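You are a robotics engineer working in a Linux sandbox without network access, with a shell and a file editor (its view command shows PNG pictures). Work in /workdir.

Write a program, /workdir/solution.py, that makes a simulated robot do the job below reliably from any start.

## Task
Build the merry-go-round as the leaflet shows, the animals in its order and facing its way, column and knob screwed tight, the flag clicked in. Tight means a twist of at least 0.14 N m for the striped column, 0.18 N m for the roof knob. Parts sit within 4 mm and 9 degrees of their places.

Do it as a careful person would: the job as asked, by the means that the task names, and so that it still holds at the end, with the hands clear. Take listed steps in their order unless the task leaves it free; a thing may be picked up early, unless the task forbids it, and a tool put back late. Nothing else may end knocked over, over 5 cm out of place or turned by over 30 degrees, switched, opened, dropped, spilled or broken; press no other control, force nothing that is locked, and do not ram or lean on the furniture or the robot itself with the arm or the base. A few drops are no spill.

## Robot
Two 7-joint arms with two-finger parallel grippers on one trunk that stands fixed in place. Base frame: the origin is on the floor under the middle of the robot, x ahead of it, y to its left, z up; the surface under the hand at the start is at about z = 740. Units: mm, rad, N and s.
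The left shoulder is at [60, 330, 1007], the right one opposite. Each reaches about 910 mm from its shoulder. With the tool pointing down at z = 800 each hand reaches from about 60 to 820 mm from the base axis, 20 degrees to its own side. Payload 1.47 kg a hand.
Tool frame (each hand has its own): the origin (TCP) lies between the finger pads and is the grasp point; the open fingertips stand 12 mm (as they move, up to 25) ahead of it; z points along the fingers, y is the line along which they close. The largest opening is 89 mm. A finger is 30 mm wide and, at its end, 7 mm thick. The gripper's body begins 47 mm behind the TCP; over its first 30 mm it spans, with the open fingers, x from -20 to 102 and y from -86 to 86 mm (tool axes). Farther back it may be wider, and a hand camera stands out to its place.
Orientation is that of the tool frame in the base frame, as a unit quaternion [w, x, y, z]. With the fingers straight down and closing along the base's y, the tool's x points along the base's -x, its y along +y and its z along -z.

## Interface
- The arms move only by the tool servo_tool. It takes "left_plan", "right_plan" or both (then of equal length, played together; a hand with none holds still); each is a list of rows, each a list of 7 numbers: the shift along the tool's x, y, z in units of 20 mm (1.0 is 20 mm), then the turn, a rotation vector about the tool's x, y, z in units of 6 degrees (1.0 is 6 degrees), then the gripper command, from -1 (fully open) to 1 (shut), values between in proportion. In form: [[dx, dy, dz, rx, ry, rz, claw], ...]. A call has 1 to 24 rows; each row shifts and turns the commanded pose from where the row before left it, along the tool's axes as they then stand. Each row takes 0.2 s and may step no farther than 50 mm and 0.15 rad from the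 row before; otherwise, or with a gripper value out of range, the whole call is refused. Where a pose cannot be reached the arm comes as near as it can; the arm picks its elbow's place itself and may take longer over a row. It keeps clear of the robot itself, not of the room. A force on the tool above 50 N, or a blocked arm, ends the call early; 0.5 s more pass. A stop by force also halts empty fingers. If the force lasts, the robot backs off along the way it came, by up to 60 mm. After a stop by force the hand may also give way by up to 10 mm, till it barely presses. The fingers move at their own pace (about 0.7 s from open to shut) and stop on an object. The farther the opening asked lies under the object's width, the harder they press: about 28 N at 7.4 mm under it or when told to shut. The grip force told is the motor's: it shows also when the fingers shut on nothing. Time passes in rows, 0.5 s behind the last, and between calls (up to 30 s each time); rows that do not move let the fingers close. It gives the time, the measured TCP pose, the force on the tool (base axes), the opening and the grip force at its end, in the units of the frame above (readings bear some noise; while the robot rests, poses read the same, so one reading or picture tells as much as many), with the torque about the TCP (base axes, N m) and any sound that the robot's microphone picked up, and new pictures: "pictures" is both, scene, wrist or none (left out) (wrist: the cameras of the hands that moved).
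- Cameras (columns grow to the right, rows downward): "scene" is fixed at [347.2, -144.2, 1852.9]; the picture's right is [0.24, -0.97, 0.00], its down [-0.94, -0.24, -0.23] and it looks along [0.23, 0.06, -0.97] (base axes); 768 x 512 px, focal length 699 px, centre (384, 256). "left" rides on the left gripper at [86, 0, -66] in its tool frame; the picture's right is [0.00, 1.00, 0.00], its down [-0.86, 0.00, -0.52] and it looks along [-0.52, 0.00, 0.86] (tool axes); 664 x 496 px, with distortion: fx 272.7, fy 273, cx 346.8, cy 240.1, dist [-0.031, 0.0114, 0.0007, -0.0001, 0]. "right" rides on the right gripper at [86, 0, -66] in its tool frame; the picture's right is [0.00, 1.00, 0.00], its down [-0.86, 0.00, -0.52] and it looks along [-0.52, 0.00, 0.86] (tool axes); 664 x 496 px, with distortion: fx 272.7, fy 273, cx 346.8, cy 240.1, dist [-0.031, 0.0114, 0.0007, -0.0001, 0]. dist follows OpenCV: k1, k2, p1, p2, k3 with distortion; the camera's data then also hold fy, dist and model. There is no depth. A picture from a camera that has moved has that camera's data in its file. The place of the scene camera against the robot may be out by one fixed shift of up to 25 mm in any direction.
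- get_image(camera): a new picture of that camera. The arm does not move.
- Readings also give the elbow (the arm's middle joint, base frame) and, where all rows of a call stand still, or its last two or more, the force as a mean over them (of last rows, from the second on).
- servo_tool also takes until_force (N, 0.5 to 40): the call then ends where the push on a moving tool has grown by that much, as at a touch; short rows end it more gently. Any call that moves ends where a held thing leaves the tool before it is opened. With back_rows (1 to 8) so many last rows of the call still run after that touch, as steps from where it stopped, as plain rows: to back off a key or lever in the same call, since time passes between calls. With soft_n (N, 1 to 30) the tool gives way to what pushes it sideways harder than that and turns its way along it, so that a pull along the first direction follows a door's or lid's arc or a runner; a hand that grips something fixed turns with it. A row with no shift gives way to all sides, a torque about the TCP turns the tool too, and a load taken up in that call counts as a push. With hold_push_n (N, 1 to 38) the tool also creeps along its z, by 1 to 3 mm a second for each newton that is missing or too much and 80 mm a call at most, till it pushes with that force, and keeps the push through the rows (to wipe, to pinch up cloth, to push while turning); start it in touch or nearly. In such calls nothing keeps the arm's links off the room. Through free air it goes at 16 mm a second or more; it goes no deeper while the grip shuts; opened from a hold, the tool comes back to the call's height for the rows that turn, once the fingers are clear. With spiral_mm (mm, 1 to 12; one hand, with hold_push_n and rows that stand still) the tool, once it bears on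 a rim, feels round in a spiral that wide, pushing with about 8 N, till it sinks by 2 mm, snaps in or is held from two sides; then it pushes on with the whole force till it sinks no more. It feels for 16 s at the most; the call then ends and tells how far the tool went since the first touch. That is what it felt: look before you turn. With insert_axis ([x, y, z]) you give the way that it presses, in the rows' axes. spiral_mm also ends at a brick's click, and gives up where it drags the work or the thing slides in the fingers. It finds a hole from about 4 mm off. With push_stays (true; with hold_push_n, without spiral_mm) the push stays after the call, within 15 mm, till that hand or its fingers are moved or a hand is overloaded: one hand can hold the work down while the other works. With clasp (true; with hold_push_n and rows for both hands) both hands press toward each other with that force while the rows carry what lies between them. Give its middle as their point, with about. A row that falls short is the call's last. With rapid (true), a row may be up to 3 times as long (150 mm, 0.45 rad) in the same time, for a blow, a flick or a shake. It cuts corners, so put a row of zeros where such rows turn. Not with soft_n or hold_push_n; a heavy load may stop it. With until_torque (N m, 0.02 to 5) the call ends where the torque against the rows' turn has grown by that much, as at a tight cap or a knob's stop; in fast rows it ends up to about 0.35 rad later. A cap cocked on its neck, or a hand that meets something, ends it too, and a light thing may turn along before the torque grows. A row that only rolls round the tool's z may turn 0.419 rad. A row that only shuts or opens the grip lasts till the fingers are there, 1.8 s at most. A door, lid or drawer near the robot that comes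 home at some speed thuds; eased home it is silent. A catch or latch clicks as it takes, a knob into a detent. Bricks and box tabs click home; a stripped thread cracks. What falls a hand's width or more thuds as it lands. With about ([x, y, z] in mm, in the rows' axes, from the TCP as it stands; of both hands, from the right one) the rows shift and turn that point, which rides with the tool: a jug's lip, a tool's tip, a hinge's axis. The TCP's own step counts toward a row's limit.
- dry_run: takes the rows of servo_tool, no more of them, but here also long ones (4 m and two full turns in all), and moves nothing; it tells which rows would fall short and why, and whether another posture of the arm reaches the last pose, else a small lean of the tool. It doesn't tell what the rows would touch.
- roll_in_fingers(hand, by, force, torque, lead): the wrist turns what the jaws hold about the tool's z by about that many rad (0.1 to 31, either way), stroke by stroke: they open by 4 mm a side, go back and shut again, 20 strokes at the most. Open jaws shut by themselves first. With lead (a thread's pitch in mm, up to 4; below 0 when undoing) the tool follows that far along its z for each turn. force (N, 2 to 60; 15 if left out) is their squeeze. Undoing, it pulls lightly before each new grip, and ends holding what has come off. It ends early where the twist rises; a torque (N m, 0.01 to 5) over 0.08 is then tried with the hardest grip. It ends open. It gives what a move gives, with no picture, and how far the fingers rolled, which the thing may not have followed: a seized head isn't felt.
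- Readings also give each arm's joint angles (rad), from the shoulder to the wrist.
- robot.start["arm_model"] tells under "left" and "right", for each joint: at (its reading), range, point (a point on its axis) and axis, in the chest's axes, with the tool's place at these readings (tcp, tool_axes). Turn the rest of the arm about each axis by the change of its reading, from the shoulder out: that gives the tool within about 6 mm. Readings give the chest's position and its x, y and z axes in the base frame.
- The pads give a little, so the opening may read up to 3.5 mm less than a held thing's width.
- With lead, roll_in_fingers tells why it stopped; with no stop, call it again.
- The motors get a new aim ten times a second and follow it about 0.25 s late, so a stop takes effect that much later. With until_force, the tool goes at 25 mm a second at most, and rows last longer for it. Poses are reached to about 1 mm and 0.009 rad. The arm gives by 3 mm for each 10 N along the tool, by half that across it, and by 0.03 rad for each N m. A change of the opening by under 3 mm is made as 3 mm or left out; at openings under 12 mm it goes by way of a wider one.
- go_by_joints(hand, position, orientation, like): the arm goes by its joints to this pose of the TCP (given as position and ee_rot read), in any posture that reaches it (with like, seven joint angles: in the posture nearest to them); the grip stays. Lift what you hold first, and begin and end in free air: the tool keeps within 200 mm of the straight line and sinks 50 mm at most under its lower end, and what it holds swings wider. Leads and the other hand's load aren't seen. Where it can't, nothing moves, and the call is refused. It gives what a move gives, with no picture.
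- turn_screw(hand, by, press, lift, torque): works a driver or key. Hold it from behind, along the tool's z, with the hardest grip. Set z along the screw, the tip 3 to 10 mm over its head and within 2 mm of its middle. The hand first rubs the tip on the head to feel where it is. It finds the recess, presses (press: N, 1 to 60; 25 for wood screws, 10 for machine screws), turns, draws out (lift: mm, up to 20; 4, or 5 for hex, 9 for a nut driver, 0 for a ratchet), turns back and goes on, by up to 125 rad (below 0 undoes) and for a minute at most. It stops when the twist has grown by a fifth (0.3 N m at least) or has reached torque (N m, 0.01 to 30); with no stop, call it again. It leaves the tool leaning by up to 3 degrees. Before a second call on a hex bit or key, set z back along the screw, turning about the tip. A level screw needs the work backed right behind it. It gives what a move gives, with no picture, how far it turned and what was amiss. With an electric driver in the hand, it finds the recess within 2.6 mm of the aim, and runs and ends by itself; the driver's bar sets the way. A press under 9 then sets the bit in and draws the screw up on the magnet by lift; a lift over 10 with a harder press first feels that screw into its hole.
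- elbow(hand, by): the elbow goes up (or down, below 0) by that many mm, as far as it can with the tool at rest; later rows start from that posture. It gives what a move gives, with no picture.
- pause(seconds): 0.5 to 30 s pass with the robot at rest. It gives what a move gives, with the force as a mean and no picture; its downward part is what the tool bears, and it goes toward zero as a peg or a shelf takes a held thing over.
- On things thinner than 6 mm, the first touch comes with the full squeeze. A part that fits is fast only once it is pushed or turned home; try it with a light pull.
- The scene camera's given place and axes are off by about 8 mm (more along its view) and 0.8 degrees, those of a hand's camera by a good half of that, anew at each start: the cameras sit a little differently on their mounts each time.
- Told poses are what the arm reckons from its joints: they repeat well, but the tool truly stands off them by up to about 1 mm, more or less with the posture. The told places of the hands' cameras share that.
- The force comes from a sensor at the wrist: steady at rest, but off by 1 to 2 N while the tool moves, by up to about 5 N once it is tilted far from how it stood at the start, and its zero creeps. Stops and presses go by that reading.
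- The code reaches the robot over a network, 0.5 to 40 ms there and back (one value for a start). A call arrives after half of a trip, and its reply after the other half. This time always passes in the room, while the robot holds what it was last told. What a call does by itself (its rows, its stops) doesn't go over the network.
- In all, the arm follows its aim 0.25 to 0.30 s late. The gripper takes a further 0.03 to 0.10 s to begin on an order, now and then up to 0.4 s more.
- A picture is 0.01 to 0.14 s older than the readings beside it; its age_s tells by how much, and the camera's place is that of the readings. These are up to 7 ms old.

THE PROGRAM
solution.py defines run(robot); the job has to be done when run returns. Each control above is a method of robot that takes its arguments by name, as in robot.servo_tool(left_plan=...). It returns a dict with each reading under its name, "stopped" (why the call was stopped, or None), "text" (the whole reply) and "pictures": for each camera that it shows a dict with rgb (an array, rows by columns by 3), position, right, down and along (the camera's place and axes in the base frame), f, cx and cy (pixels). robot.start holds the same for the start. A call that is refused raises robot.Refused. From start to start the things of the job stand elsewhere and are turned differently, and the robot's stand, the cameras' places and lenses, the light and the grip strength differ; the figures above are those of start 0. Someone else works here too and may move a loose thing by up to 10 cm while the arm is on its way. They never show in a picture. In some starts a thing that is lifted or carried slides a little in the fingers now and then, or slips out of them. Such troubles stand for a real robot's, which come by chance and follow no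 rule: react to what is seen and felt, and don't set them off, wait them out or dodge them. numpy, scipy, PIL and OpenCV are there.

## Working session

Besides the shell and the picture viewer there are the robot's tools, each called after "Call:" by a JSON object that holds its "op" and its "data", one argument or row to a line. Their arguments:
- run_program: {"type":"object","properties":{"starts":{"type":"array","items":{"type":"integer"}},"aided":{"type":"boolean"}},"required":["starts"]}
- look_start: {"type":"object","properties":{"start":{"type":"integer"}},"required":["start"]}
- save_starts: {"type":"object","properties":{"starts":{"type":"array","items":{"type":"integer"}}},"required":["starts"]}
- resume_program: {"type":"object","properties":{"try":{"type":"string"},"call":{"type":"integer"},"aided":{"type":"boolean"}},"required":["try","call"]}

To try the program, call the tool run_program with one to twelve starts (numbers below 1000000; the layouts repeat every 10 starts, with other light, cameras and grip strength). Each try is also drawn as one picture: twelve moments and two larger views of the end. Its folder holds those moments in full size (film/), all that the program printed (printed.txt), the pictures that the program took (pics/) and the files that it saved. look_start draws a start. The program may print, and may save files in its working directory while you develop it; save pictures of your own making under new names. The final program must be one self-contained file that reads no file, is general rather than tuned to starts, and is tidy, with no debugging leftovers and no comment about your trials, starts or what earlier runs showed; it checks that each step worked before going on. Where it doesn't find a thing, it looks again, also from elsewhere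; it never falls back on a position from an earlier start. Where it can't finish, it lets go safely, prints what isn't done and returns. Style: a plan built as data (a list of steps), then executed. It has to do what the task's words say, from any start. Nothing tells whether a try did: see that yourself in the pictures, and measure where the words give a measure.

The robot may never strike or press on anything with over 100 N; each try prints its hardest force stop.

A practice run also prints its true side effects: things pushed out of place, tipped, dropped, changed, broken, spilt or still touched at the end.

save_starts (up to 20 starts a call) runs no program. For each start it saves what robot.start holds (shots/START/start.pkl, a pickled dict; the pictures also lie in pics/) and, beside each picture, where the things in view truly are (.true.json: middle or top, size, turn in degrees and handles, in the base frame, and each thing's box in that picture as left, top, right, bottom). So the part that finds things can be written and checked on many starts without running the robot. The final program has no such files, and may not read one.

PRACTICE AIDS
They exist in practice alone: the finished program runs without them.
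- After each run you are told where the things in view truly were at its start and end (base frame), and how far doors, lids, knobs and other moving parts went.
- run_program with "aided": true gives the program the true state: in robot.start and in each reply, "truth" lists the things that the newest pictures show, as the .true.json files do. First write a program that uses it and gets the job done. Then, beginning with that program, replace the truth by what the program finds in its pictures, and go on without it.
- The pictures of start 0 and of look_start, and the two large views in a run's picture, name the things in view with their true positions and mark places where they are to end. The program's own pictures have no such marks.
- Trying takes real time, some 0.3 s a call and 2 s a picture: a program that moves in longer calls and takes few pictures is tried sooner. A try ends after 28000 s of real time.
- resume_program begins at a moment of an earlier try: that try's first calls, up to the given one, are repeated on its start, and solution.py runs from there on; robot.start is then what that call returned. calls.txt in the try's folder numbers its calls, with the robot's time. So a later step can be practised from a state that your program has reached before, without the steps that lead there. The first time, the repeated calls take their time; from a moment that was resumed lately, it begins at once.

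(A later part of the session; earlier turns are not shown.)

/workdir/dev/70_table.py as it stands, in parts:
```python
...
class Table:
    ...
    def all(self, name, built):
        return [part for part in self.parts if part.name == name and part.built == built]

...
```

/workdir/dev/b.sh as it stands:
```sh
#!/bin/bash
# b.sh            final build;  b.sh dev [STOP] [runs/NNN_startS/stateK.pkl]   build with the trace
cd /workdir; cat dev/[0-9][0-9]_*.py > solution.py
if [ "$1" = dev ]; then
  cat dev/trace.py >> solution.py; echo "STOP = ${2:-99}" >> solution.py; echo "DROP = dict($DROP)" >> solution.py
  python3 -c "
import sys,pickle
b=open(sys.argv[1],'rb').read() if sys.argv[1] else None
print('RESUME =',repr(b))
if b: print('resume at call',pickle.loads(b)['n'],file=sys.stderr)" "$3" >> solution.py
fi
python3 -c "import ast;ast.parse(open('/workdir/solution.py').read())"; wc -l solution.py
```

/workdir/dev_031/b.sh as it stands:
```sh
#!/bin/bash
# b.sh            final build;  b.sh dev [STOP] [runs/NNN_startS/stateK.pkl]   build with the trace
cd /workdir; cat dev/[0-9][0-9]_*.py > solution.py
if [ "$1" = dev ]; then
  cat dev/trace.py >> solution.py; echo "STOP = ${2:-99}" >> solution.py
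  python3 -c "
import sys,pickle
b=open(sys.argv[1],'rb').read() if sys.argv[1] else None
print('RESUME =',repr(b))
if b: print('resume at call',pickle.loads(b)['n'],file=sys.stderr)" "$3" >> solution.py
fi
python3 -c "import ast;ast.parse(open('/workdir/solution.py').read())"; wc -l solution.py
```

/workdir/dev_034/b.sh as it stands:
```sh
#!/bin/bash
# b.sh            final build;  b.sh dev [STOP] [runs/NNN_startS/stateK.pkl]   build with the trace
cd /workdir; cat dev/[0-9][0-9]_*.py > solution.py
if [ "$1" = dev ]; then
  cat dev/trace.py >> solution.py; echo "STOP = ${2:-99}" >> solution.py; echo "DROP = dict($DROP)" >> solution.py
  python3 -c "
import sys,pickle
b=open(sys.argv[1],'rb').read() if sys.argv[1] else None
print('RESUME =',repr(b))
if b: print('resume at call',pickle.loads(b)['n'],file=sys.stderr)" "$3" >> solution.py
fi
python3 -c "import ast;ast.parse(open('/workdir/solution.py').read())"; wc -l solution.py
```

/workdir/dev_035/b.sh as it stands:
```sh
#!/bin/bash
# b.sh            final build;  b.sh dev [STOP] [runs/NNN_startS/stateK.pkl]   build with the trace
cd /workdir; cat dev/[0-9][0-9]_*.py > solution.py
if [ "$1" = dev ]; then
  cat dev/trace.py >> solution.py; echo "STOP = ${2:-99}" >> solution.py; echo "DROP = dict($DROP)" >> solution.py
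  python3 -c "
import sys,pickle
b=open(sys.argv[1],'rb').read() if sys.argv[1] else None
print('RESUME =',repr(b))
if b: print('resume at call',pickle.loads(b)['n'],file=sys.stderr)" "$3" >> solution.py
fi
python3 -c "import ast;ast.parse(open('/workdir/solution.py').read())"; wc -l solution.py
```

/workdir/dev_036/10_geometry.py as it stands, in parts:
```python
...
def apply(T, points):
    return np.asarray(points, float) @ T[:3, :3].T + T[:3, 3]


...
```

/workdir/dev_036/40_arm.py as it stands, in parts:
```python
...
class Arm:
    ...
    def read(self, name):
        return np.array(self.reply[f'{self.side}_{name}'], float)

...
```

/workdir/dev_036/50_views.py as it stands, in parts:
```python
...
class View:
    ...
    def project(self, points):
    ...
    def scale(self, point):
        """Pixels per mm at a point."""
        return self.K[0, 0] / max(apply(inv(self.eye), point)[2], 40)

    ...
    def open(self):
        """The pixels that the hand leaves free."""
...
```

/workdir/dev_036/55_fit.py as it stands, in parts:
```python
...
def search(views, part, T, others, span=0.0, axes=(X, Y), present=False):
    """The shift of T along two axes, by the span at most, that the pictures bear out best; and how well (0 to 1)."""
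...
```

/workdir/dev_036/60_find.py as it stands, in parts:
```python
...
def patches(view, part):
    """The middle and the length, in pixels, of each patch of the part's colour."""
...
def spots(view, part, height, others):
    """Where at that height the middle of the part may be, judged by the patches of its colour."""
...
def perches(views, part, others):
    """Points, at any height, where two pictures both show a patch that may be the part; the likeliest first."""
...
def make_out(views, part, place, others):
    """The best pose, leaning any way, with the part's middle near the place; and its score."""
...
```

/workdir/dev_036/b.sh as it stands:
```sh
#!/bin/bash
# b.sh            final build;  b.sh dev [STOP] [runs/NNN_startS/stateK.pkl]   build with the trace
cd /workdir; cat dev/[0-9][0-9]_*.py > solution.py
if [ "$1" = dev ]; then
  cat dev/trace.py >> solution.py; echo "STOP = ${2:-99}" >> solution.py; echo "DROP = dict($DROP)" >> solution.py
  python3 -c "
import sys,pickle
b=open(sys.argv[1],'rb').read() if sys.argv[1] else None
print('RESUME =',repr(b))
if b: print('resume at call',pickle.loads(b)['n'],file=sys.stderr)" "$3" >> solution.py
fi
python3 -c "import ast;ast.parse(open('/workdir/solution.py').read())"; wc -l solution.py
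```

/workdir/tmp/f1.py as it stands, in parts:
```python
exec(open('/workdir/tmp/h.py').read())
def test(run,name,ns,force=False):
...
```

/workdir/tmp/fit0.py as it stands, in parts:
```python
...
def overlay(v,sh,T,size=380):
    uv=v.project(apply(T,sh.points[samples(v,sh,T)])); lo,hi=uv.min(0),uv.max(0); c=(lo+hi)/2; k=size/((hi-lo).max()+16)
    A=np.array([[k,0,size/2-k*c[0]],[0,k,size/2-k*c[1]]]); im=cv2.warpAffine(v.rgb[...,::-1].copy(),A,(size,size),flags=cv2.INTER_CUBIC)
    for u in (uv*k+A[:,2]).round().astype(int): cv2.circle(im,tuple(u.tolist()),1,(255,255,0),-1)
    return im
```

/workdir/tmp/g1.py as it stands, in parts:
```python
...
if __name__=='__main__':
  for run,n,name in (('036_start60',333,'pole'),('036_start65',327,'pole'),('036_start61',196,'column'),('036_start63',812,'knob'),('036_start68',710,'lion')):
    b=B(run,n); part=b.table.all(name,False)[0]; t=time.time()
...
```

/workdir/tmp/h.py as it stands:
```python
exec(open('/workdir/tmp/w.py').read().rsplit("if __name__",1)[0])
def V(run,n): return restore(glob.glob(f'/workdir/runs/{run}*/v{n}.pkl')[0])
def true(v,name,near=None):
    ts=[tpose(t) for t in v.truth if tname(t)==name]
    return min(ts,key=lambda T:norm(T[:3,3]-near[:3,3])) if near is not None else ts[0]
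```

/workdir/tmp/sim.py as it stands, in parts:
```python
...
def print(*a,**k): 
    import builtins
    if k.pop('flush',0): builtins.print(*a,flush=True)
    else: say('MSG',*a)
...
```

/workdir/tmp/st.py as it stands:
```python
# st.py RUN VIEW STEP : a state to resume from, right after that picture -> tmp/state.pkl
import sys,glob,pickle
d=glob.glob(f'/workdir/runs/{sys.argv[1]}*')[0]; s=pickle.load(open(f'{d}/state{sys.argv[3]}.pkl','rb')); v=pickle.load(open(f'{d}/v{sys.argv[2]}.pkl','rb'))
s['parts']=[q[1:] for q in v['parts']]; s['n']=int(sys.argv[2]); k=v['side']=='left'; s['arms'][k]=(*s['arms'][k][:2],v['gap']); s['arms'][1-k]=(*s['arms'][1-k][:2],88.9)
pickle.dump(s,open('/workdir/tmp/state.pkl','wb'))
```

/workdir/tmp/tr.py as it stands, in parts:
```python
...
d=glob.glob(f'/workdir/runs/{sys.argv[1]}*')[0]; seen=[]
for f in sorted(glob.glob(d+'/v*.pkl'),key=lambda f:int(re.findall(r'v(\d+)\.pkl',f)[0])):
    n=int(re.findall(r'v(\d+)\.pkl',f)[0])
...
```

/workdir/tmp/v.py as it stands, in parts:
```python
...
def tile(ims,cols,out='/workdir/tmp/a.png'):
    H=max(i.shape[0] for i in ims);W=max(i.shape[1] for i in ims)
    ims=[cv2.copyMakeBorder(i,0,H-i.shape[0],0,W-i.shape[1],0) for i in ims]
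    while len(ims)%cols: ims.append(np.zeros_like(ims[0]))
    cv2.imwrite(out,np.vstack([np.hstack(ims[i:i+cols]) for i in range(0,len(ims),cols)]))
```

Call:
{"op": "resume_program", "data": {
  "try": "036_start61",
  "call": 196,
  "aided": true
}}

```text
start 61: the program ran to its end; ended at 597 s after 86 calls; force stops 0; side effects: none; picture: runs/037_start61/film.png
truly, at the start (base frame, mm): merry-go-round base middle [612.0, -51.0, 783.0], turned -90.0 degrees; bearing ring middle [731.0, -269.0, 744.0], turned -15.0 degrees; round platform middle [522.0, 197.0, 756.0], turned -34.0 degrees; square pole middle [762.0, 308.0, 805.0], turned -92.0 degrees; wooden pony middle [584.0, 383.0, 773.0], turned -177.0 degrees; square pole middle [760.0, 253.0, 805.0], turned -92.0 degrees; wooden elephant middle [461.0, 434.0, 770.0], turned -97.0 degrees; square pole middle [758.0, 198.0, 805.0], turned -92.0 degrees; wooden rabbit middle [689.0, 448.0, 774.0], turned 65.0 degrees; square pole middle [756.0, 143.0, 805.0], turned -92.0 degrees; wooden lion middle [471.0, 517.0, 768.0], turned 12.0 degrees; striped roof middle [575.0, -270.0, 763.0], turned -90.0 degrees; crown ring middle [493.0, -465.0, 744.0], turned -113.0 degrees; striped column middle [829.0, -334.0, 756.0], turned -112.0 degrees; roof knob middle [345.0, -158.0, 753.0], turned -177.0 degrees; peg flag middle [446.0, -97.0, 745.0], turned -78.0 degrees
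truly, at the end (base frame, mm): merry-go-round base middle [611.0, -52.0, 783.0], turned -92.0 degrees; bearing ring middle [612.0, -51.0, 776.0], turned -21.0 degrees; round platform middle [611.0, -52.0, 796.0], turned -62.0 degrees; square pole middle [762.0, 308.0, 805.0], turned -92.0 degrees; wooden pony middle [584.0, 383.0, 773.0], turned -177.0 degrees; square pole middle [760.0, 253.0, 805.0], turned -92.0 degrees; wooden elephant middle [461.0, 434.0, 770.0], turned -97.0 degrees; square pole middle [758.0, 198.0, 805.0], turned -92.0 degrees; wooden rabbit middle [689.0, 448.0, 774.0], turned 65.0 degrees; square pole middle [756.0, 143.0, 805.0], turned -92.0 degrees; wooden lion middle [471.0, 517.0, 768.0], turned 12.0 degrees; striped roof middle [574.0, -270.0, 763.0], turned -90.0 degrees; crown ring middle [493.0, -465.0, 744.0], turned -113.0 degrees; striped column middle [611.0, -52.0, 891.0], turned 16.0 degrees; roof knob middle [345.0, -158.0, 753.0], turned -177.0 degrees; peg flag middle [446.0, -97.0, 745.0], turned -78.0 degrees
```

```bash
cd /workdir && grep -v ' elbow ' runs/037_start61/log.txt | cut -c1-170 | head -32; python3 tmp/st.py 036_start65 327 6; dev/b.sh dev 7 tmp/state.pkl
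```

```text
 196 == step 2 column t=252.2 cpu=0 pics=0
 196 arrange [28] column -> inf None None None spin 0 
 196 make_handy column inf
 196  relay column [  0   0 756]z[-10   0   0]x[ 0  0 10] inf
 196  relay column [ 792 -192  756]z[ 5 -8  0]x[ 0  0 10] inf [  0   0 756]z[-10   0   0]x[ 0  0 10]
 196  relay column [  0   0 740]z[ 0  0 10]x[10  0  0] inf [  0   0 756]z[-10   0   0]x[ 0  0 10]
 196  haul column
 200   relocate v200 column -> True column off [ 0.1  0.5 -0. ] yaw -0 tilt 90/90.0
 202   relocate v202 column -> True column off [ 0.7  1.  -0.5] yaw 0 tilt 90/90.1
 205   servo r [ 812.9 -232.9  795.6] F [-0.2 -0.2  1. ] gap 0.0 stopped in row 15 (right hand): touch
 206   servo r [ 813.2 -232.7  795.5] F [-0.4  0.4  2.8] gap 0.0 
 210 seek column
 210  look_round [ 738.3 -167.1  740. ] 300
 221  discover [3] -> None ([], [('column off [-0.   0.3  0.3] yaw 0 tilt 90/90.0', array([ 739., -167.,  756.]))])
 221  look_round [ 739.4 -166.5  756.3] 247.98
 234  discover [3] -> None ([], [('column off [0.1 0.1 0.4] yaw 0 tilt 90/90.0', array([ 739., -167.,  756.]))])
 234 arrange [28] column -> 1.2 R (32, 190, 75, 0, 0) site(base,None) spin 0 
 234 pick R column (32, 190, 75, 0, 0)
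 238  relocate v238 column -> True column off [ 0.3 -0.1  0.6] yaw 0 tilt 90/90.0
 240  relocate v240 column -> True column off [0.3 0.  0.7] yaw -0 tilt 90/90.0
 244 line_up R site(base,None)
 245  track_load v245 -> (0.31,0.00) column off [-0.7  0.1  0.8] yaw -0 tilt 90/90.0
 245  lookout v245 site(base,None) -> [ 491 -115  876]z[ 6  7 -3]x[ 2  2 10] 
 255  track_load v255 -> (0.36,0.00) column off [-0.5 -0.4 -0.2] yaw -0 tilt 0/0.3
 255  track_toy v255 -> True platform off [-0.4 -0.3  0.2] yaw -0 tilt 0/0.1
 255  track_upright v255 base -> 0.00 base off [-0.4 -0.3  0.2] yaw 0 tilt 0/0.1
 260  track_load v260 -> (0.37,0.00) column off [-0.2 -0.1  0.3] yaw -0 tilt 0/0.4
 260 enter R site(base,None) column
 263  sink R site(base,None) 1.30 -> True h -0.0 F [-2.8 -1.6  0.6]
 263 lower R site(base,None)
 264  sink R site(base,None) 0.50 -> True h -0.0 F [-3.  -1.6  2.3]
 264 straddle R column [18]
2312 solution.pyresume at call 327
```

Call:
{"op": "resume_program", "data": {
  "try": "036_start65",
  "call": 327,
  "aided": true
}}

```text
start 65: the program ran to its end; ended at 1757 s after 567 calls; force stops 0; side effects: none; picture: runs/038_start65/film.png
truly, at the start (base frame, mm): merry-go-round base middle [590.0, -30.0, 783.0], turned -90.0 degrees; bearing ring middle [354.0, -335.0, 744.0], turned -97.0 degrees; round platform middle [570.0, 187.0, 756.0], turned -3.0 degrees; square pole middle [752.0, 299.0, 805.0], turned -92.0 degrees; wooden pony middle [378.0, 306.0, 773.0], turned -96.0 degrees; square pole middle [750.0, 244.0, 805.0], turned -92.0 degrees; wooden elephant middle [572.0, 476.0, 770.0], turned 58.0 degrees; square pole middle [749.0, 189.0, 805.0], turned -92.0 degrees; wooden rabbit middle [580.0, 374.0, 774.0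], turned 179.0 degrees; square pole middle [747.0, 134.0, 805.0], turned -92.0 degrees; wooden lion middle [717.0, 412.0, 768.0], turned 101.0 degrees; striped roof middle [599.0, -286.0, 763.0], turned -100.0 degrees; crown ring middle [429.0, -85.0, 744.0], turned 70.0 degrees; striped column middle [411.0, -396.0, 756.0], turned 120.0 degrees; roof knob middle [728.0, -430.0, 753.0], turned 78.0 degrees; peg flag middle [771.0, -238.0, 745.0], turned 157.0 degrees
truly, at the end (base frame, mm): merry-go-round base middle [590.0, -30.0, 783.0], turned -92.0 degrees; round platform middle [590.0, -30.0, 796.0], turned -22.0 degrees; square pole middle [529.0, -5.0, 840.0], turned -112.0 degrees; wooden pony middle [378.0, 306.0, 773.0], turned -96.0 degrees; square pole middle [541.0, 71.0, 748.0], turned 108.0 degrees; wooden elephant middle [572.0, 476.0, 770.0], turned 58.0 degrees; square pole middle [566.0, -91.0, 840.0], turned 68.0 degrees; wooden rabbit middle [580.0, 374.0, 774.0], turned 179.0 degrees; square pole middle [614.0, 31.0, 840.0], turned -112.0 degrees; wooden lion middle [717.0, 412.0, 768.0], turned 101.0 degrees; striped roof middle [599.0, -286.0, 763.0], turned -100.0 degrees; crown ring middle [429.0, -85.0, 744.0], turned 70.0 degrees; striped column middle [590.0, -30.0, 891.0], turned 179.0 degrees; roof knob middle [728.0, -430.0, 753.0], turned 78.0 degrees; peg flag middle [771.0, -238.0, 745.0], turned 157.0 degrees
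Trouble: the pole is nowhere to be seen
Trouble: the pole is nowhere to be seen
Trouble: the pole is nowhere to be seen
time cap
```

```bash
cd /workdir && grep -v ' elbow ' runs/038_start65/log.txt | cut -c1-200 | head -32; ls runs/038_start65/v*.pkl | sed 's/.*\/v//;s/.pkl//' | sort -n | head -8 | tr '\n' ' '; python3 tmp/w.py 038_start65 $(ls runs/038_start65/v*.pkl | sed 's/.*\/v//;s/.pkl//' | sort -n | sed -n 2,5p)
```

```text
 327 == step 6 pole t=655.2 cpu=0 pics=0
 327 arrange [3] pole -> inf None None None spin 0 
 327 make_handy pole inf
 327  relay pole [  0   0 751]z[-10   0   0]x[ 0  0 10] inf
 327  relay pole [598  87 751]z[-10  -3  -1]x[ 0  0 10] inf [  0   0 751]z[-10   0   0]x[ 0  0 10]
 327  relay pole [  0   0 751]z[-10   0   0]x[ 0  0 10] inf [  0   0 751]z[-10   0   0]x[ 0  0 10]
 327  haul pole
 338   relocate v338 pole -> True pole off [-1.4 -0.7 -0.2] yaw -0 tilt 93/92.9
 340   relocate v340 pole -> True pole off [-1.4 -0.7 -0. ] yaw -0 tilt 93/92.9
 343   servo r [541.2  74.9 779.7] F [-0.2  1.   0.1] gap 0.0 stopped in row 9 (right hand): touch
 344   servo r [541.1  75.4 778.2] F [-0.6  0.8  1.7] gap 0.0 
 349 seek pole
 349  look_round [401.7 117.8 740. ] 300
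 366  discover [3] -> None ([], [('pole off [-1.6 -0.5 -0. ] yaw 0 tilt 93/92.9', array([542.,  71., 748.]))])
 366  look_round [542.4  70.5 748. ] 227.24
 379  discover [3] -> None ([], [('pole off [-1.4  0.1  0.1] yaw 0 tilt 93/92.8', array([543.,  71., 748.]))])
 379 arrange [3] pole -> inf None None None spin 0 
 379 make_handy pole inf
 379  relay pole [  0   0 751]z[-10   0   0]x[ 0  0 10] inf
 379  relay pole [596  89 751]z[-9 -3  0]x[ 0  0 10] inf [  0   0 751]z[-10   0   0]x[ 0  0 10]
 379  relay pole [  0   0 751]z[-10   0   0]x[ 0  0 10] inf [  0   0 751]z[-10   0   0]x[ 0  0 10]
 379  haul pole
 383   relocate v383 pole -> True pole off [-1.3 -0.7 -0.2] yaw -0 tilt 93/92.9
 385   relocate v385 pole -> True pole off [-1.6 -0.4 -0.3] yaw -0 tilt 93/92.9
 388   servo l [542.1  76.  782.1] F [-0.9  0.2  0.3] gap 0.0 stopped in row 6 (left hand): touch
 389   servo l [542.2  75.9 782.1] F [-2.6  0.9  4.1] gap 0.0 
 394 seek pole
 394  look_round [399.6 116.5 740. ] 300
 409  discover [3] -> None ([], [('pole off [-1.6 -0.3  0.2] yaw 0 tilt 93/92.8', array([542.,  71., 748.]))])
 409  look_round [542.4  70.7 748.2] 227.24
 422  discover [3] -> None ([], [('pole off [-1.2  0.3 -0. ] yaw 0 tilt 93/92.9', array([543.,  71., 748.]))])
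 422 arrange [3] pole -> inf None None None spin 0 
338 340 357 361 366 370 374 379 
```

View /workdir/tmp/a.png

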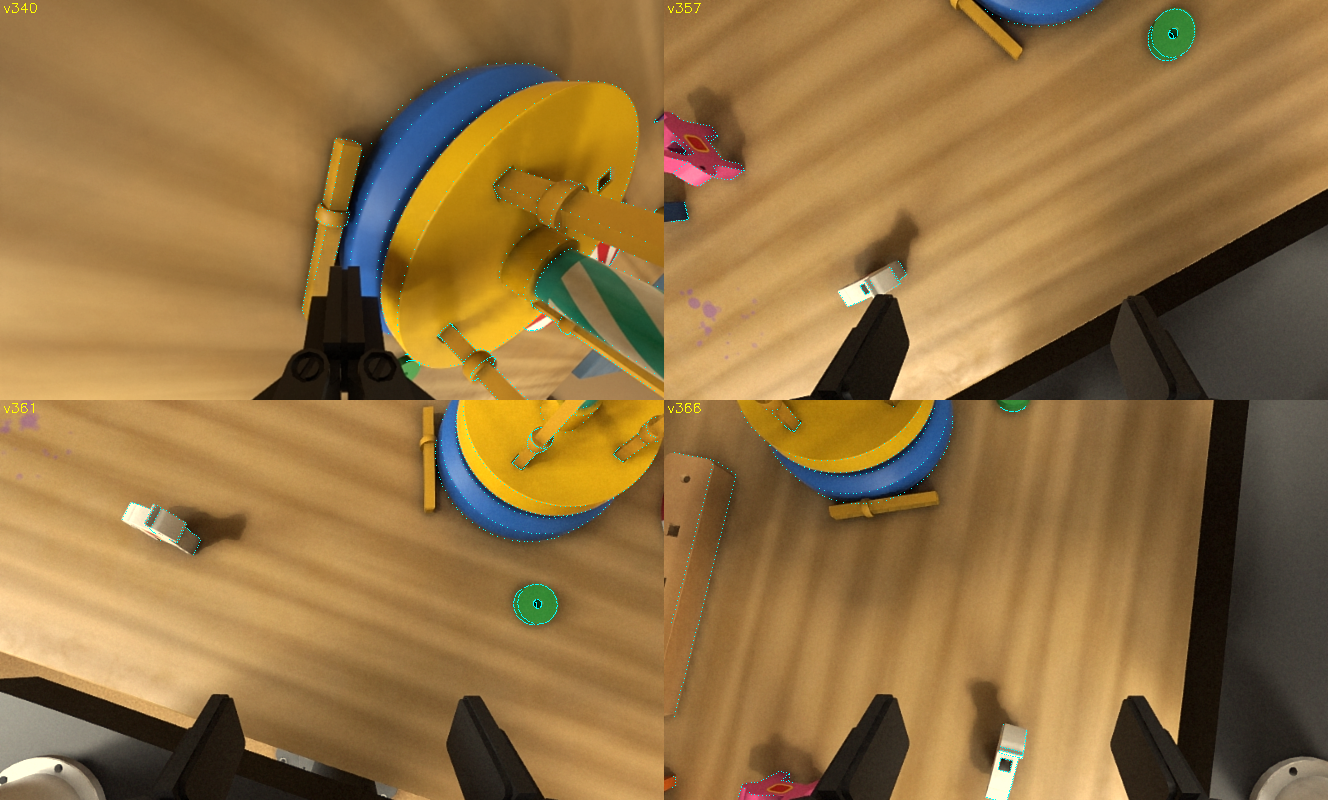

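```bash
cd /workdir && grep -v -E ' elbow |relay' runs/038_start65/log.txt | cut -c1-200 | sed -n 26,52p
```

```text
 422 arrange [3] pole -> inf None None None spin 0 
 422 make_handy pole inf
 422  haul pole
 431   relocate v431 pole -> True pole off [-2.  -0.1 -0. ] yaw 0 tilt 93/92.9
 433   relocate v433 pole -> True pole off [-1.7 -0.5 -0. ] yaw 0 tilt 93/92.9
 436   servo r [541.9  80.1 780.8] F [0.5 0.7 0.4] gap 0.0 stopped in row 11 (right hand): touch
 437   servo r [541.9  80.1 780.8] F [-0.7  0.   3.3] gap 0.0 
 442 seek pole
 442  look_round [399.8 116.6 740. ] 300
 461  discover [3] -> None ([], [('pole off [-2.7  0.8  1.5] yaw 4 tilt 92/91.4', array([538.,  72., 750.]))])
 461  look_round [538.3  71.8 749.5] 227.24
 474  discover [3] -> None ([('pole', [([529.0, -5.0, 840.0], 0), ([541.0, 71.0, 748.0], 92), ([566.0, -91.0, 840.0], 0), ([614.0, 31.0, 840.0], 0)])], [])
 498  discover [5] -> None ([('pole', [([529.0, -5.0, 840.0], 0), ([541.0, 71.0, 748.0], 92), ([566.0, -91.0, 840.0], 0), ([614.0, 31.0, 840.0], 0)])], [])
 522  discover [5] -> None ([], [('pole off [-1.5  1.6 -0.3] yaw 1 tilt 92/92.9', array([539.,  73., 748.]))])
 522  look_round [539.5  72.6 747.7] 227.24
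 535  discover [3] -> None ([('pole', [([529.0, -5.0, 840.0], 0), ([541.0, 71.0, 748.0], 92), ([566.0, -91.0, 840.0], 0), ([614.0, 31.0, 840.0], 0)])], [])
 556  discover [4] -> None ([('pole', [([529.0, -5.0, 840.0], 0), ([541.0, 71.0, 748.0], 92), ([566.0, -91.0, 840.0], 0), ([614.0, 31.0, 840.0], 0)])], [])
 578  discover [4] -> None ([], [('pole off [-1.4  1.2  1.1] yaw 10 tilt 92/92.4', array([540.,  72., 749.]))])
 578  look_round [539.6  72.2 749.1] 227.24
 591  discover [3] -> None ([('pole', [([529.0, -5.0, 840.0], 0), ([541.0, 71.0, 748.0], 92), ([566.0, -91.0, 840.0], 0), ([614.0, 31.0, 840.0], 0)])], [])
 591 recover
 591 seek pole
 591  look_round [399.8 116.6 740. ] 300
 606  discover [3] -> None ([], [('pole off [-2.   0.7  1.1] yaw 3 tilt 92/91.0', array([539.,  72., 749.]))])
 606  look_round [539.   71.7 749.1] 227.24
 619  discover [3] -> None ([('pole', [([529.0, -5.0, 840.0], 0), ([541.0, 71.0, 748.0], 92), ([566.0, -91.0, 840.0], 0), ([614.0, 31.0, 840.0], 0)])], [])
 643  discover [5] -> None ([('pole', [([529.0, -5.0, 840.0], 0), ([541.0, 71.0, 748.0], 92), ([566.0, -91.0, 840.0], 0), ([614.0, 31.0, 840.0], 0)])], [])
```

```bash
cd /workdir && cat tmp/f1.py; cat > tmp/f2.py <<'E'
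exec(open('/workdir/tmp/h.py').read())
def nums(run,last,k=3):
    ns=sorted(int(re.search(r'v(\d+)\.pkl',f)[1]) for f in glob.glob(f'/workdir/runs/{run}*/v*.pkl')); i=ns.index(last); return ns[i-k+1:i+1]
ims=[]
for run,name,last in (('038_start65','pole',474),('036_start68','lion',563)):
    vs=[V(run,n) for n in nums(run,last)]; tab=vs[-1][1]; views=[v for v,_ in vs]
    part=tab.all(name,False)[0]; T0=part.pose; print('prior',search(views,part,T0,tab.parts,3)[1],search(views,part,T0,tab.parts,3,present=True)[1]); part.pose=None; part.lost_at=np.zeros(3)
    for v in views: print(v.name,[(np.round(p),round(l/v.scale(T0[:3,3]))) for p,l in patches(v,part)],v.project(apply(T0,part.heart)[None]).round(), np.round(spots(v,part,750,tab.parts)))
    print(np.round(perches(views,part,tab.parts)))
    T,s=make_out(views,part,apply(T0,part.heart),tab.parts); print(s,apply(T,part.heart))
    ims+=[overlay(v,[(part,T)],400) for v in views]
tile(ims,3)
E
OMP_NUM_THREADS=1 python3 tmp/f2.py; sed -n 1,215p dev/50_views.py
```

```text
exec(open('/workdir/tmp/h.py').read())
def test(run,name,ns,force=False):
    vs=[V(run,n) for n in ns]; tab=vs[0][1]; views=[v for v,_ in vs]
    ts=[t for t in views[0].truth if tname(t)==name]; t=max(ts,key=lambda t:t['tilt'])
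    part=next((p for p in tab.parts if p.name==name and p.pose is None),None) or min([p for p in tab.parts if p.name==name],key=lambda p:norm(p.middle-t['centre']))
    part.pose=None; part.lost_at=X; t0=time.process_time()
    print(run,name,ns,'true',t['centre'],t['tilt'],t['yaw'],'perches',np.round(perches(views,part,tab.parts)).tolist())
    rs=find(views,part,part.stances,tab.parts,2)
    if force: rs+=[make_out(views,part,p,tab.parts)[0] for p in perches(views,part,tab.parts)[:1]]
    for T in rs: print('   off',(apply(T,part.shape.middle)-t['centre']).round(1),'up',T[2,:3].round(2),'score',round(search(views,part,T,tab.parts)[1],2),f'{time.process_time()-t0:.0f}s')
    return [overlay(v,[(part,T)],160) for T in rs[-1:] for v in views]
if __name__=='__main__':
    ims=test('035_start55','elephant',[367,370])+test('034_start47','elephant',[591,595,598],1)+test('034_start35','lion',[539,542],1)+test('030_start7','pole',[327,330],1)
    tile(ims,7)
prior 0.5060842063047164 0.6830595718735616
v465 [(array([340., 167.]), 112), (array([462.,  84.]), 255)] [[345. 169.]] [[541.  75. 750.]]
v469 [(array([344., 166.]), 115), (array([517., 138.]), 230)] [[345. 168.]] [[539.  73. 750.]]
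v474 [(array([342., 171.]), 114), (array([302.,  68.]), 217), (array([10., 12.]), 9)] [[345. 169.]] [[540.  74. 750.]]
[[540.  73. 749.]]
0.3761208905628814 [554.71196344  79.35320507 731.47785731]
prior 0.7763169088996948 0.8023953975005497
v552 [(array([591., 234.]), 4), (array([458., 232.]), 5), (array([531., 234.]), 5), (array([466., 230.]), 4), (array([326., 226.]), 9), (array([583., 198.]), 4), (array([500., 194.]), 5), (array([489., 195.]), 7), (array([528., 194.]), 22), (array([508., 194.]), 5), (array([549., 194.]), 11), (array([493., 188.]), 9), (array([469., 190.]), 23), (array([370., 178.]), 104), (array([606.,  22.]), 7)] [[350. 158.]] []
v557 [(array([446., 335.]), 6), (array([438., 324.]), 10), (array([442., 317.]), 5), (array([426., 304.]), 6), (array([407., 283.]), 21), (array([398., 263.]), 9), (array([389., 257.]), 20), (array([323., 243.]), 7), (array([356., 219.]), 11), (array([283., 185.]), 9), (array([345., 184.]), 96)] [[349. 159.]] [[788. 330. 750.]]
v563 [(array([433., 167.]), 12), (array([404., 132.]), 4), (array([481., 120.]), 6), (array([474., 113.]), 7), (array([365., 162.]), 82), (array([428., 113.]), 15), (array([456.,  86.]), 7), (array([466.,  75.]), 7), (array([523.,  68.]), 6), (array([501.,  38.]), 10), (array([565.,  23.]), 4)] [[348. 160.]] [[791. 329. 750.]]
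[[785. 325. 773.]]
0.7839344245188724 [800.43700131 339.5754006  763.00240899]
# ---------------------------------------------------------------------------------------------------- pictures

WOOD = np.array([160.0, 120.0, 68.0])      # the table's colour, against which each camera is balanced

COLOURS = {  # ranges of hue (degrees), saturation and value in a balanced picture
    'blue': ((195, 245), (0.22, 2), (25, 500)),
    'teal': ((135, 190), (0.25, 2), (35, 500)),
    'green': ((88, 135), (0.35, 2), (30, 500)),
    'yellow': ((29.5, 58), (0.7, 2), (35, 500)),
    'orange': ((10, 28), (0.68, 2), (35, 500)),
    'red': ((-7, 12), (0.6, 2), (40, 500)),
    'pink': ((-35, 12), (0.42, 2), (40, 500)),
    'purple': ((262, 335), (0.22, 2), (25, 500)),
    'wood': ((20, 45), (0.4, 0.75), (30, 500)),
    'white': ((-400, 400), (-1, 0.42), (70, 500)),
}


def sample(image, pixels, method=cv2.INTER_LINEAR):
    """The image's values at an array of pixels."""
    shape = (*pixels.shape[:-1], *image.shape[2:])
    if not pixels.size:
        return np.zeros(shape)
    return cv2.remap(image, pixels.astype(np.float32).reshape(len(pixels), -1, 2), None, method).reshape(shape)


class View:
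    """A picture of a hand's camera, with the means to project into it. What is worked out from it is large, and so is
    kept only for the pictures that were used last."""

    def __init__(self, arm, picture):
        self.arm, self.tool, self.gap = arm, arm.tool, arm.gap
        axes = Rotation.from_matrix(np.transpose([picture[k] for k in ('right', 'down', 'along')])).as_matrix()
        self.told = pose(picture['position'], axes)
        self.K = np.array([[picture['f'], 0, picture['cx']], [0, picture['fy'], picture['cy']], [0, 0, 1]])
        self.distortion = np.array(picture['dist'], float)
        self.raw = picture['rgb']
        if arm.gain is None:
            arm.gain = (WOOD / self.table_colour()).astype(np.float32)

    @property
    def eye(self):
        return self.told @ self.arm.mount

    def project(self, points):
        q = apply(inv(self.eye), points)
        x, y = (q[..., k] / np.maximum(q[..., 2], 1.0) for k in (0, 1))
        (k1, k2, p1, p2, k3), r = self.distortion, x * x + y * y
        gain = 1 + r * (k1 + r * (k2 + r * k3))
        bent = np.stack([x * gain + 2 * p1 * x * y + p2 * (r + 2 * x * x),
                         y * gain + 2 * p2 * x * y + p1 * (r + 2 * y * y)], -1)
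        return bent * np.diag(self.K)[:2] + self.K[:2, 2]

    def slopes(self, points):
        """How the pixel of each point moves as the point does (2 x 3 each)."""
        return np.stack([self.project(points + 0.05 * e) - self.project(points - 0.05 * e) for e in (X, Y, Z)], -1) * 10

    def at_height(self, pixel, z):
        """Where the ray through a pixel comes down to the height z (None if it does not)."""
        flat = cv2.undistortPoints(np.array([[pixel]], float), self.K, self.distortion)[0, 0]
        ray = self.eye[:3, :3] @ np.r_[flat, 1]
        return self.eye[:3, 3] + ray * (z - self.eye[2, 3]) / ray[2] if ray[2] < -0.1 else None

    def scale(self, point):
        """Pixels per mm at a point."""
        return self.K[0, 0] / max(apply(inv(self.eye), point)[2], 40)

    def open(self):
        """The pixels that the hand leaves free."""
        mask = np.zeros(self.raw.shape[:2], np.uint8)
        mask[4:-4, 4:-4] = 1
        for box in hand_boxes(self.gap)[:13]:
            hull = cv2.convexHull(self.project(apply(self.tool, box_corners(box))).clip(-3e3, 3e3).astype(np.int32))
            cv2.fillConvexPoly(mask, hull, 0)
        return cv2.erode(mask, np.ones((5, 5), np.uint8))

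    def shows(self, points):
        """Which of the points lie in the picture and are not behind the hand."""
        pixels, local = self.project(points), apply(inv(self.tool), points)
        inside = ((pixels > 6) & (pixels < np.array(self.raw.shape[1::-1]) - 7)).all(-1)
        return inside & ((sample(self.open, pixels.clip(-9, 3e3), cv2.INTER_NEAREST) > 0) | (local[..., 0] > 16))

    def table_colour(self):
        points = np.stack(np.meshgrid(np.arange(300, 780, 6), np.arange(-600, 600, 6), TABLE_Z), -1).reshape(-1, 3)
        colours = sample(self.raw, self.project(points[self.shows(points)])) + 1.0
        for _ in range(4):
            chroma = np.log(colours / colours[:, 1:2])
            off = np.linalg.norm(chroma - np.median(chroma, axis=0), axis=1)
            colours = colours[off <= np.quantile(off, 0.75)]
        return np.median(colours, axis=0)

    @property
    def rgb(self):
        return self.raw.astype(np.float32) * self.arm.gain

    @functools.lru_cache(maxsize=3)
    def hsv(self):
        hue, saturation, value = cv2.split(cv2.cvtColor(cv2.GaussianBlur(self.rgb, (0, 0), 0.6), cv2.COLOR_RGB2HSV))
        return hue, saturation + 0.0009 * (value - 150), value      # the light's glaze makes bright faces paler

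    def tint(self, names):
        """For each pixel, how well it matches one of these colours, from 0 to 1."""
        if len(names) > 1:
            return np.max([self.tint((name,)) for name in names], axis=0)
        inside = 0.5
        for channel, (low, high), blur, cyclic in zip(self.hsv(), COLOURS[names[0]], (4, 0.12, 25), (True, False, False)):
            off = np.abs(channel - (low + high) / 2)
            inside = np.minimum(inside, ((high - low) / 2 - (np.minimum(off, np.abs(360 - off)) if cyclic else off)) / blur)
        return np.maximum(inside + 0.5, 0)

    @functools.lru_cache(maxsize=5)
    def shade(self):
        return 100 * np.log(self.rgb + 25)

    @functools.lru_cache(maxsize=5)
    def contrast(self):
        """For each pixel, the tensor (xx, xy, yy) whose quadratic form is the squared contrast along a direction."""
        smooth = cv2.GaussianBlur(self.shade(), (0, 0), 0.8)
        dx, dy = (cv2.Sobel(smooth, -1, *order, scale=1 / 8) for order in ((1, 0), (0, 1)))
        return cv2.merge([cv2.transform(product, np.ones((1, 3))) for product in (dx * dx, dx * dy, dy * dy)])


def hidden(shape, T, eye, points):
    """Which of the points a shape at the pose T hides from the eye."""
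    eye, points = apply(inv(T), eye), apply(inv(T), points)
    rays, triangles = points - eye, shape.triangles - eye
    lengths = np.linalg.norm(rays, axis=1)
    miss = np.linalg.norm(np.cross(rays, shape.middle - eye), axis=1) / lengths
    near = np.flatnonzero((miss < shape.radius) & (lengths > norm(shape.middle - eye) - shape.radius))
    result = np.zeros(len(points), bool)
    if len(near):
        a, b, c = triangles[(triangles[:, 0] * shape.normals).sum(1) < 0].transpose(1, 0, 2)
        ab, bc, ca = (rays[near] @ np.cross(*pair).T for pair in ((a, b), (b, c), (c, a)))
        volume = (a * np.cross(b, c)).sum(1)
        share = volume / (ab + bc + ca + 1e-9)
        crossed = (ab * bc > 0) & (bc * ca > 0) & (share > 0) & (share < 1 - 1.0 / lengths[near, None])
        result[near] = crossed @ -np.sign(volume) > 0
    return result


class Edges:
    """Points along those edges of a part that a view should show if the part has the pose T."""

    def __init__(self, view, part, T, others, most=260):
        self.view, self.part, shape, eye = view, part, part.shape, view.eye[:3, 3]
        toward = unit(apply(inv(T), eye) - shape.points)
        f1, f2 = (toward * shape.normals1).sum(1), (toward * shape.normals2).sum(1)
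        outer = (f1 * f2 < 0) & ~shape.rim & (~shape.sharp | (np.maximum(f1, f2) > 0.1))
        index = np.flatnonzero(outer | (shape.sharp & ~shape.rim & (np.minimum(f1, f2) > 0.25)))
        stride = math.ceil(0.7 / view.scale(apply(T, shape.middle)))
        self.stride = max(math.ceil(len(index) / most), stride)
        index = np.r_[index[::self.stride], np.flatnonzero(shape.rim & (f1 > 0.2))[::stride]]
        index = index[~hidden(shape, T, eye, apply(T, shape.points[index]))]
        total, points = len(index), apply(T, shape.points[index])
        seen = view.shows(points) if total else np.zeros(0, bool)
        for other in others:
            if other is not part and other.pose is not None and seen.any():
                seen[seen] = ~hidden(other.shape, other.pose, eye, points[seen])
        index, self.points = index[seen], points[seen]
        self.share, self.own, self.outer = len(index) / max(total, 1), shape.points[index], outer[index]
        self.pixels, self.slopes = view.project(self.points), view.slopes(self.points)
        along, out = (np.einsum('nij,nj->ni', self.slopes, v[index] @ T[:3, :3].T)
                      for v in (shape.tangents, shape.normals1 + shape.normals2))
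        across = unit(along)[:, ::-1] * (1, -1)
        self.normals = across * np.where((across * out).sum(1) < 0, -1, 1)[:, None]
        self.plain = part.plain[index, None]
        self.weights = np.where(self.outer, 1.0, np.where(shape.rim[index], 0.6, 0.3))

    def __len__(self):
        return len(self.points)

    def tints(self, pixels):
        """How much the picture has of the part's colours just inside and just outside these places of the edges."""
        step = 1.7 * self.normals[:, None]
        tint = self.view.tint(self.part.kind.colours)
        return (np.where(self.plain, 1, sample(tint, pixels - step)),
                np.where(self.plain, 0.5, sample(tint, pixels + step)))

    def fits(self, shifts, present):
        """How well the picture bears out each point (0 to 1) after each of these shifts of the part.

        If the part is known to be present, its colours count less: they are not to be relied on in shade or glare.
        """
        pixels = self.pixels[:, None] + np.einsum('nij,sj->nsi', self.slopes, shifts)
        (nx, ny), (inside, outside) = self.normals.T, self.tints(pixels)
        squared = np.einsum('nsk,nk->ns', sample(self.view.contrast(), pixels), np.c_[nx * nx, 2 * nx * ny, ny * ny])
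        edge, either = np.abs(squared) / (np.abs(squared) + 30), np.maximum(inside, outside)
        fits = np.where(self.outer[:, None], inside * (0.7 * edge + 0.3 * (1 - outside)), either * (0.5 + 0.5 * edge))
        return 0.3 * fits + 0.7 * edge * (0.6 + 0.4 * np.where(self.outer[:, None], inside, either)) if present else fits

    def agreement(self, shifts, present):
        weights = np.maximum(self.weights, 0.7 * present)
        return weights @ self.fits(shifts, present) * self.weights.sum() / weights.sum()

    def match(self, reach):
        """Moves each pixel across its edge onto the picture's edge, and weighs it by how clear that is."""
        steps = np.arange(-reach - 1.5, reach + 1.6, 0.5)
        pixels = self.pixels[:, None] + steps[:, None] * self.normals[:, None]
        along = self.normals[:, None, ::-1] * (1, -1)
        shade = sum(sample(self.view.shade(), pixels + k * along, cv2.INTER_CUBIC) for k in (-1, 0, 1)) / 3
        rgb = np.exp(shade / 100)
        rise = np.linalg.norm(rgb[:, 4:] - rgb[:, :-4], axis=2)
        before, here, after, steps = rise[:, :-2], rise[:, 1:-1], rise[:, 2:], steps[3:-3]
        inside, outside = self.tints(pixels[:, 3:-3])
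        likely = 0.2 + np.where(self.outer[:, None], inside * (1.3 - outside), 0.5)
        merit = ((here >= before) & (here > after)) * here / (here + 25) * likely * np.exp(-(steps / reach) ** 2)
        best = np.arange(len(self)), merit.argmax(1)
        fine = 0.25 * (before[best] - after[best]) / np.minimum(before[best] - 2 * here[best] + after[best], -1e-6)
        self.pixels = self.pixels + (steps[best[1]] + fine.clip(-0.5, 0.5))[:, None] * self.normals
        self.weights = (merit[best] > 0) * np.clip((here[best] - 6) / 20, 0, 1) * np.minimum(likely[best] / 0.7, 1)
        return self
```

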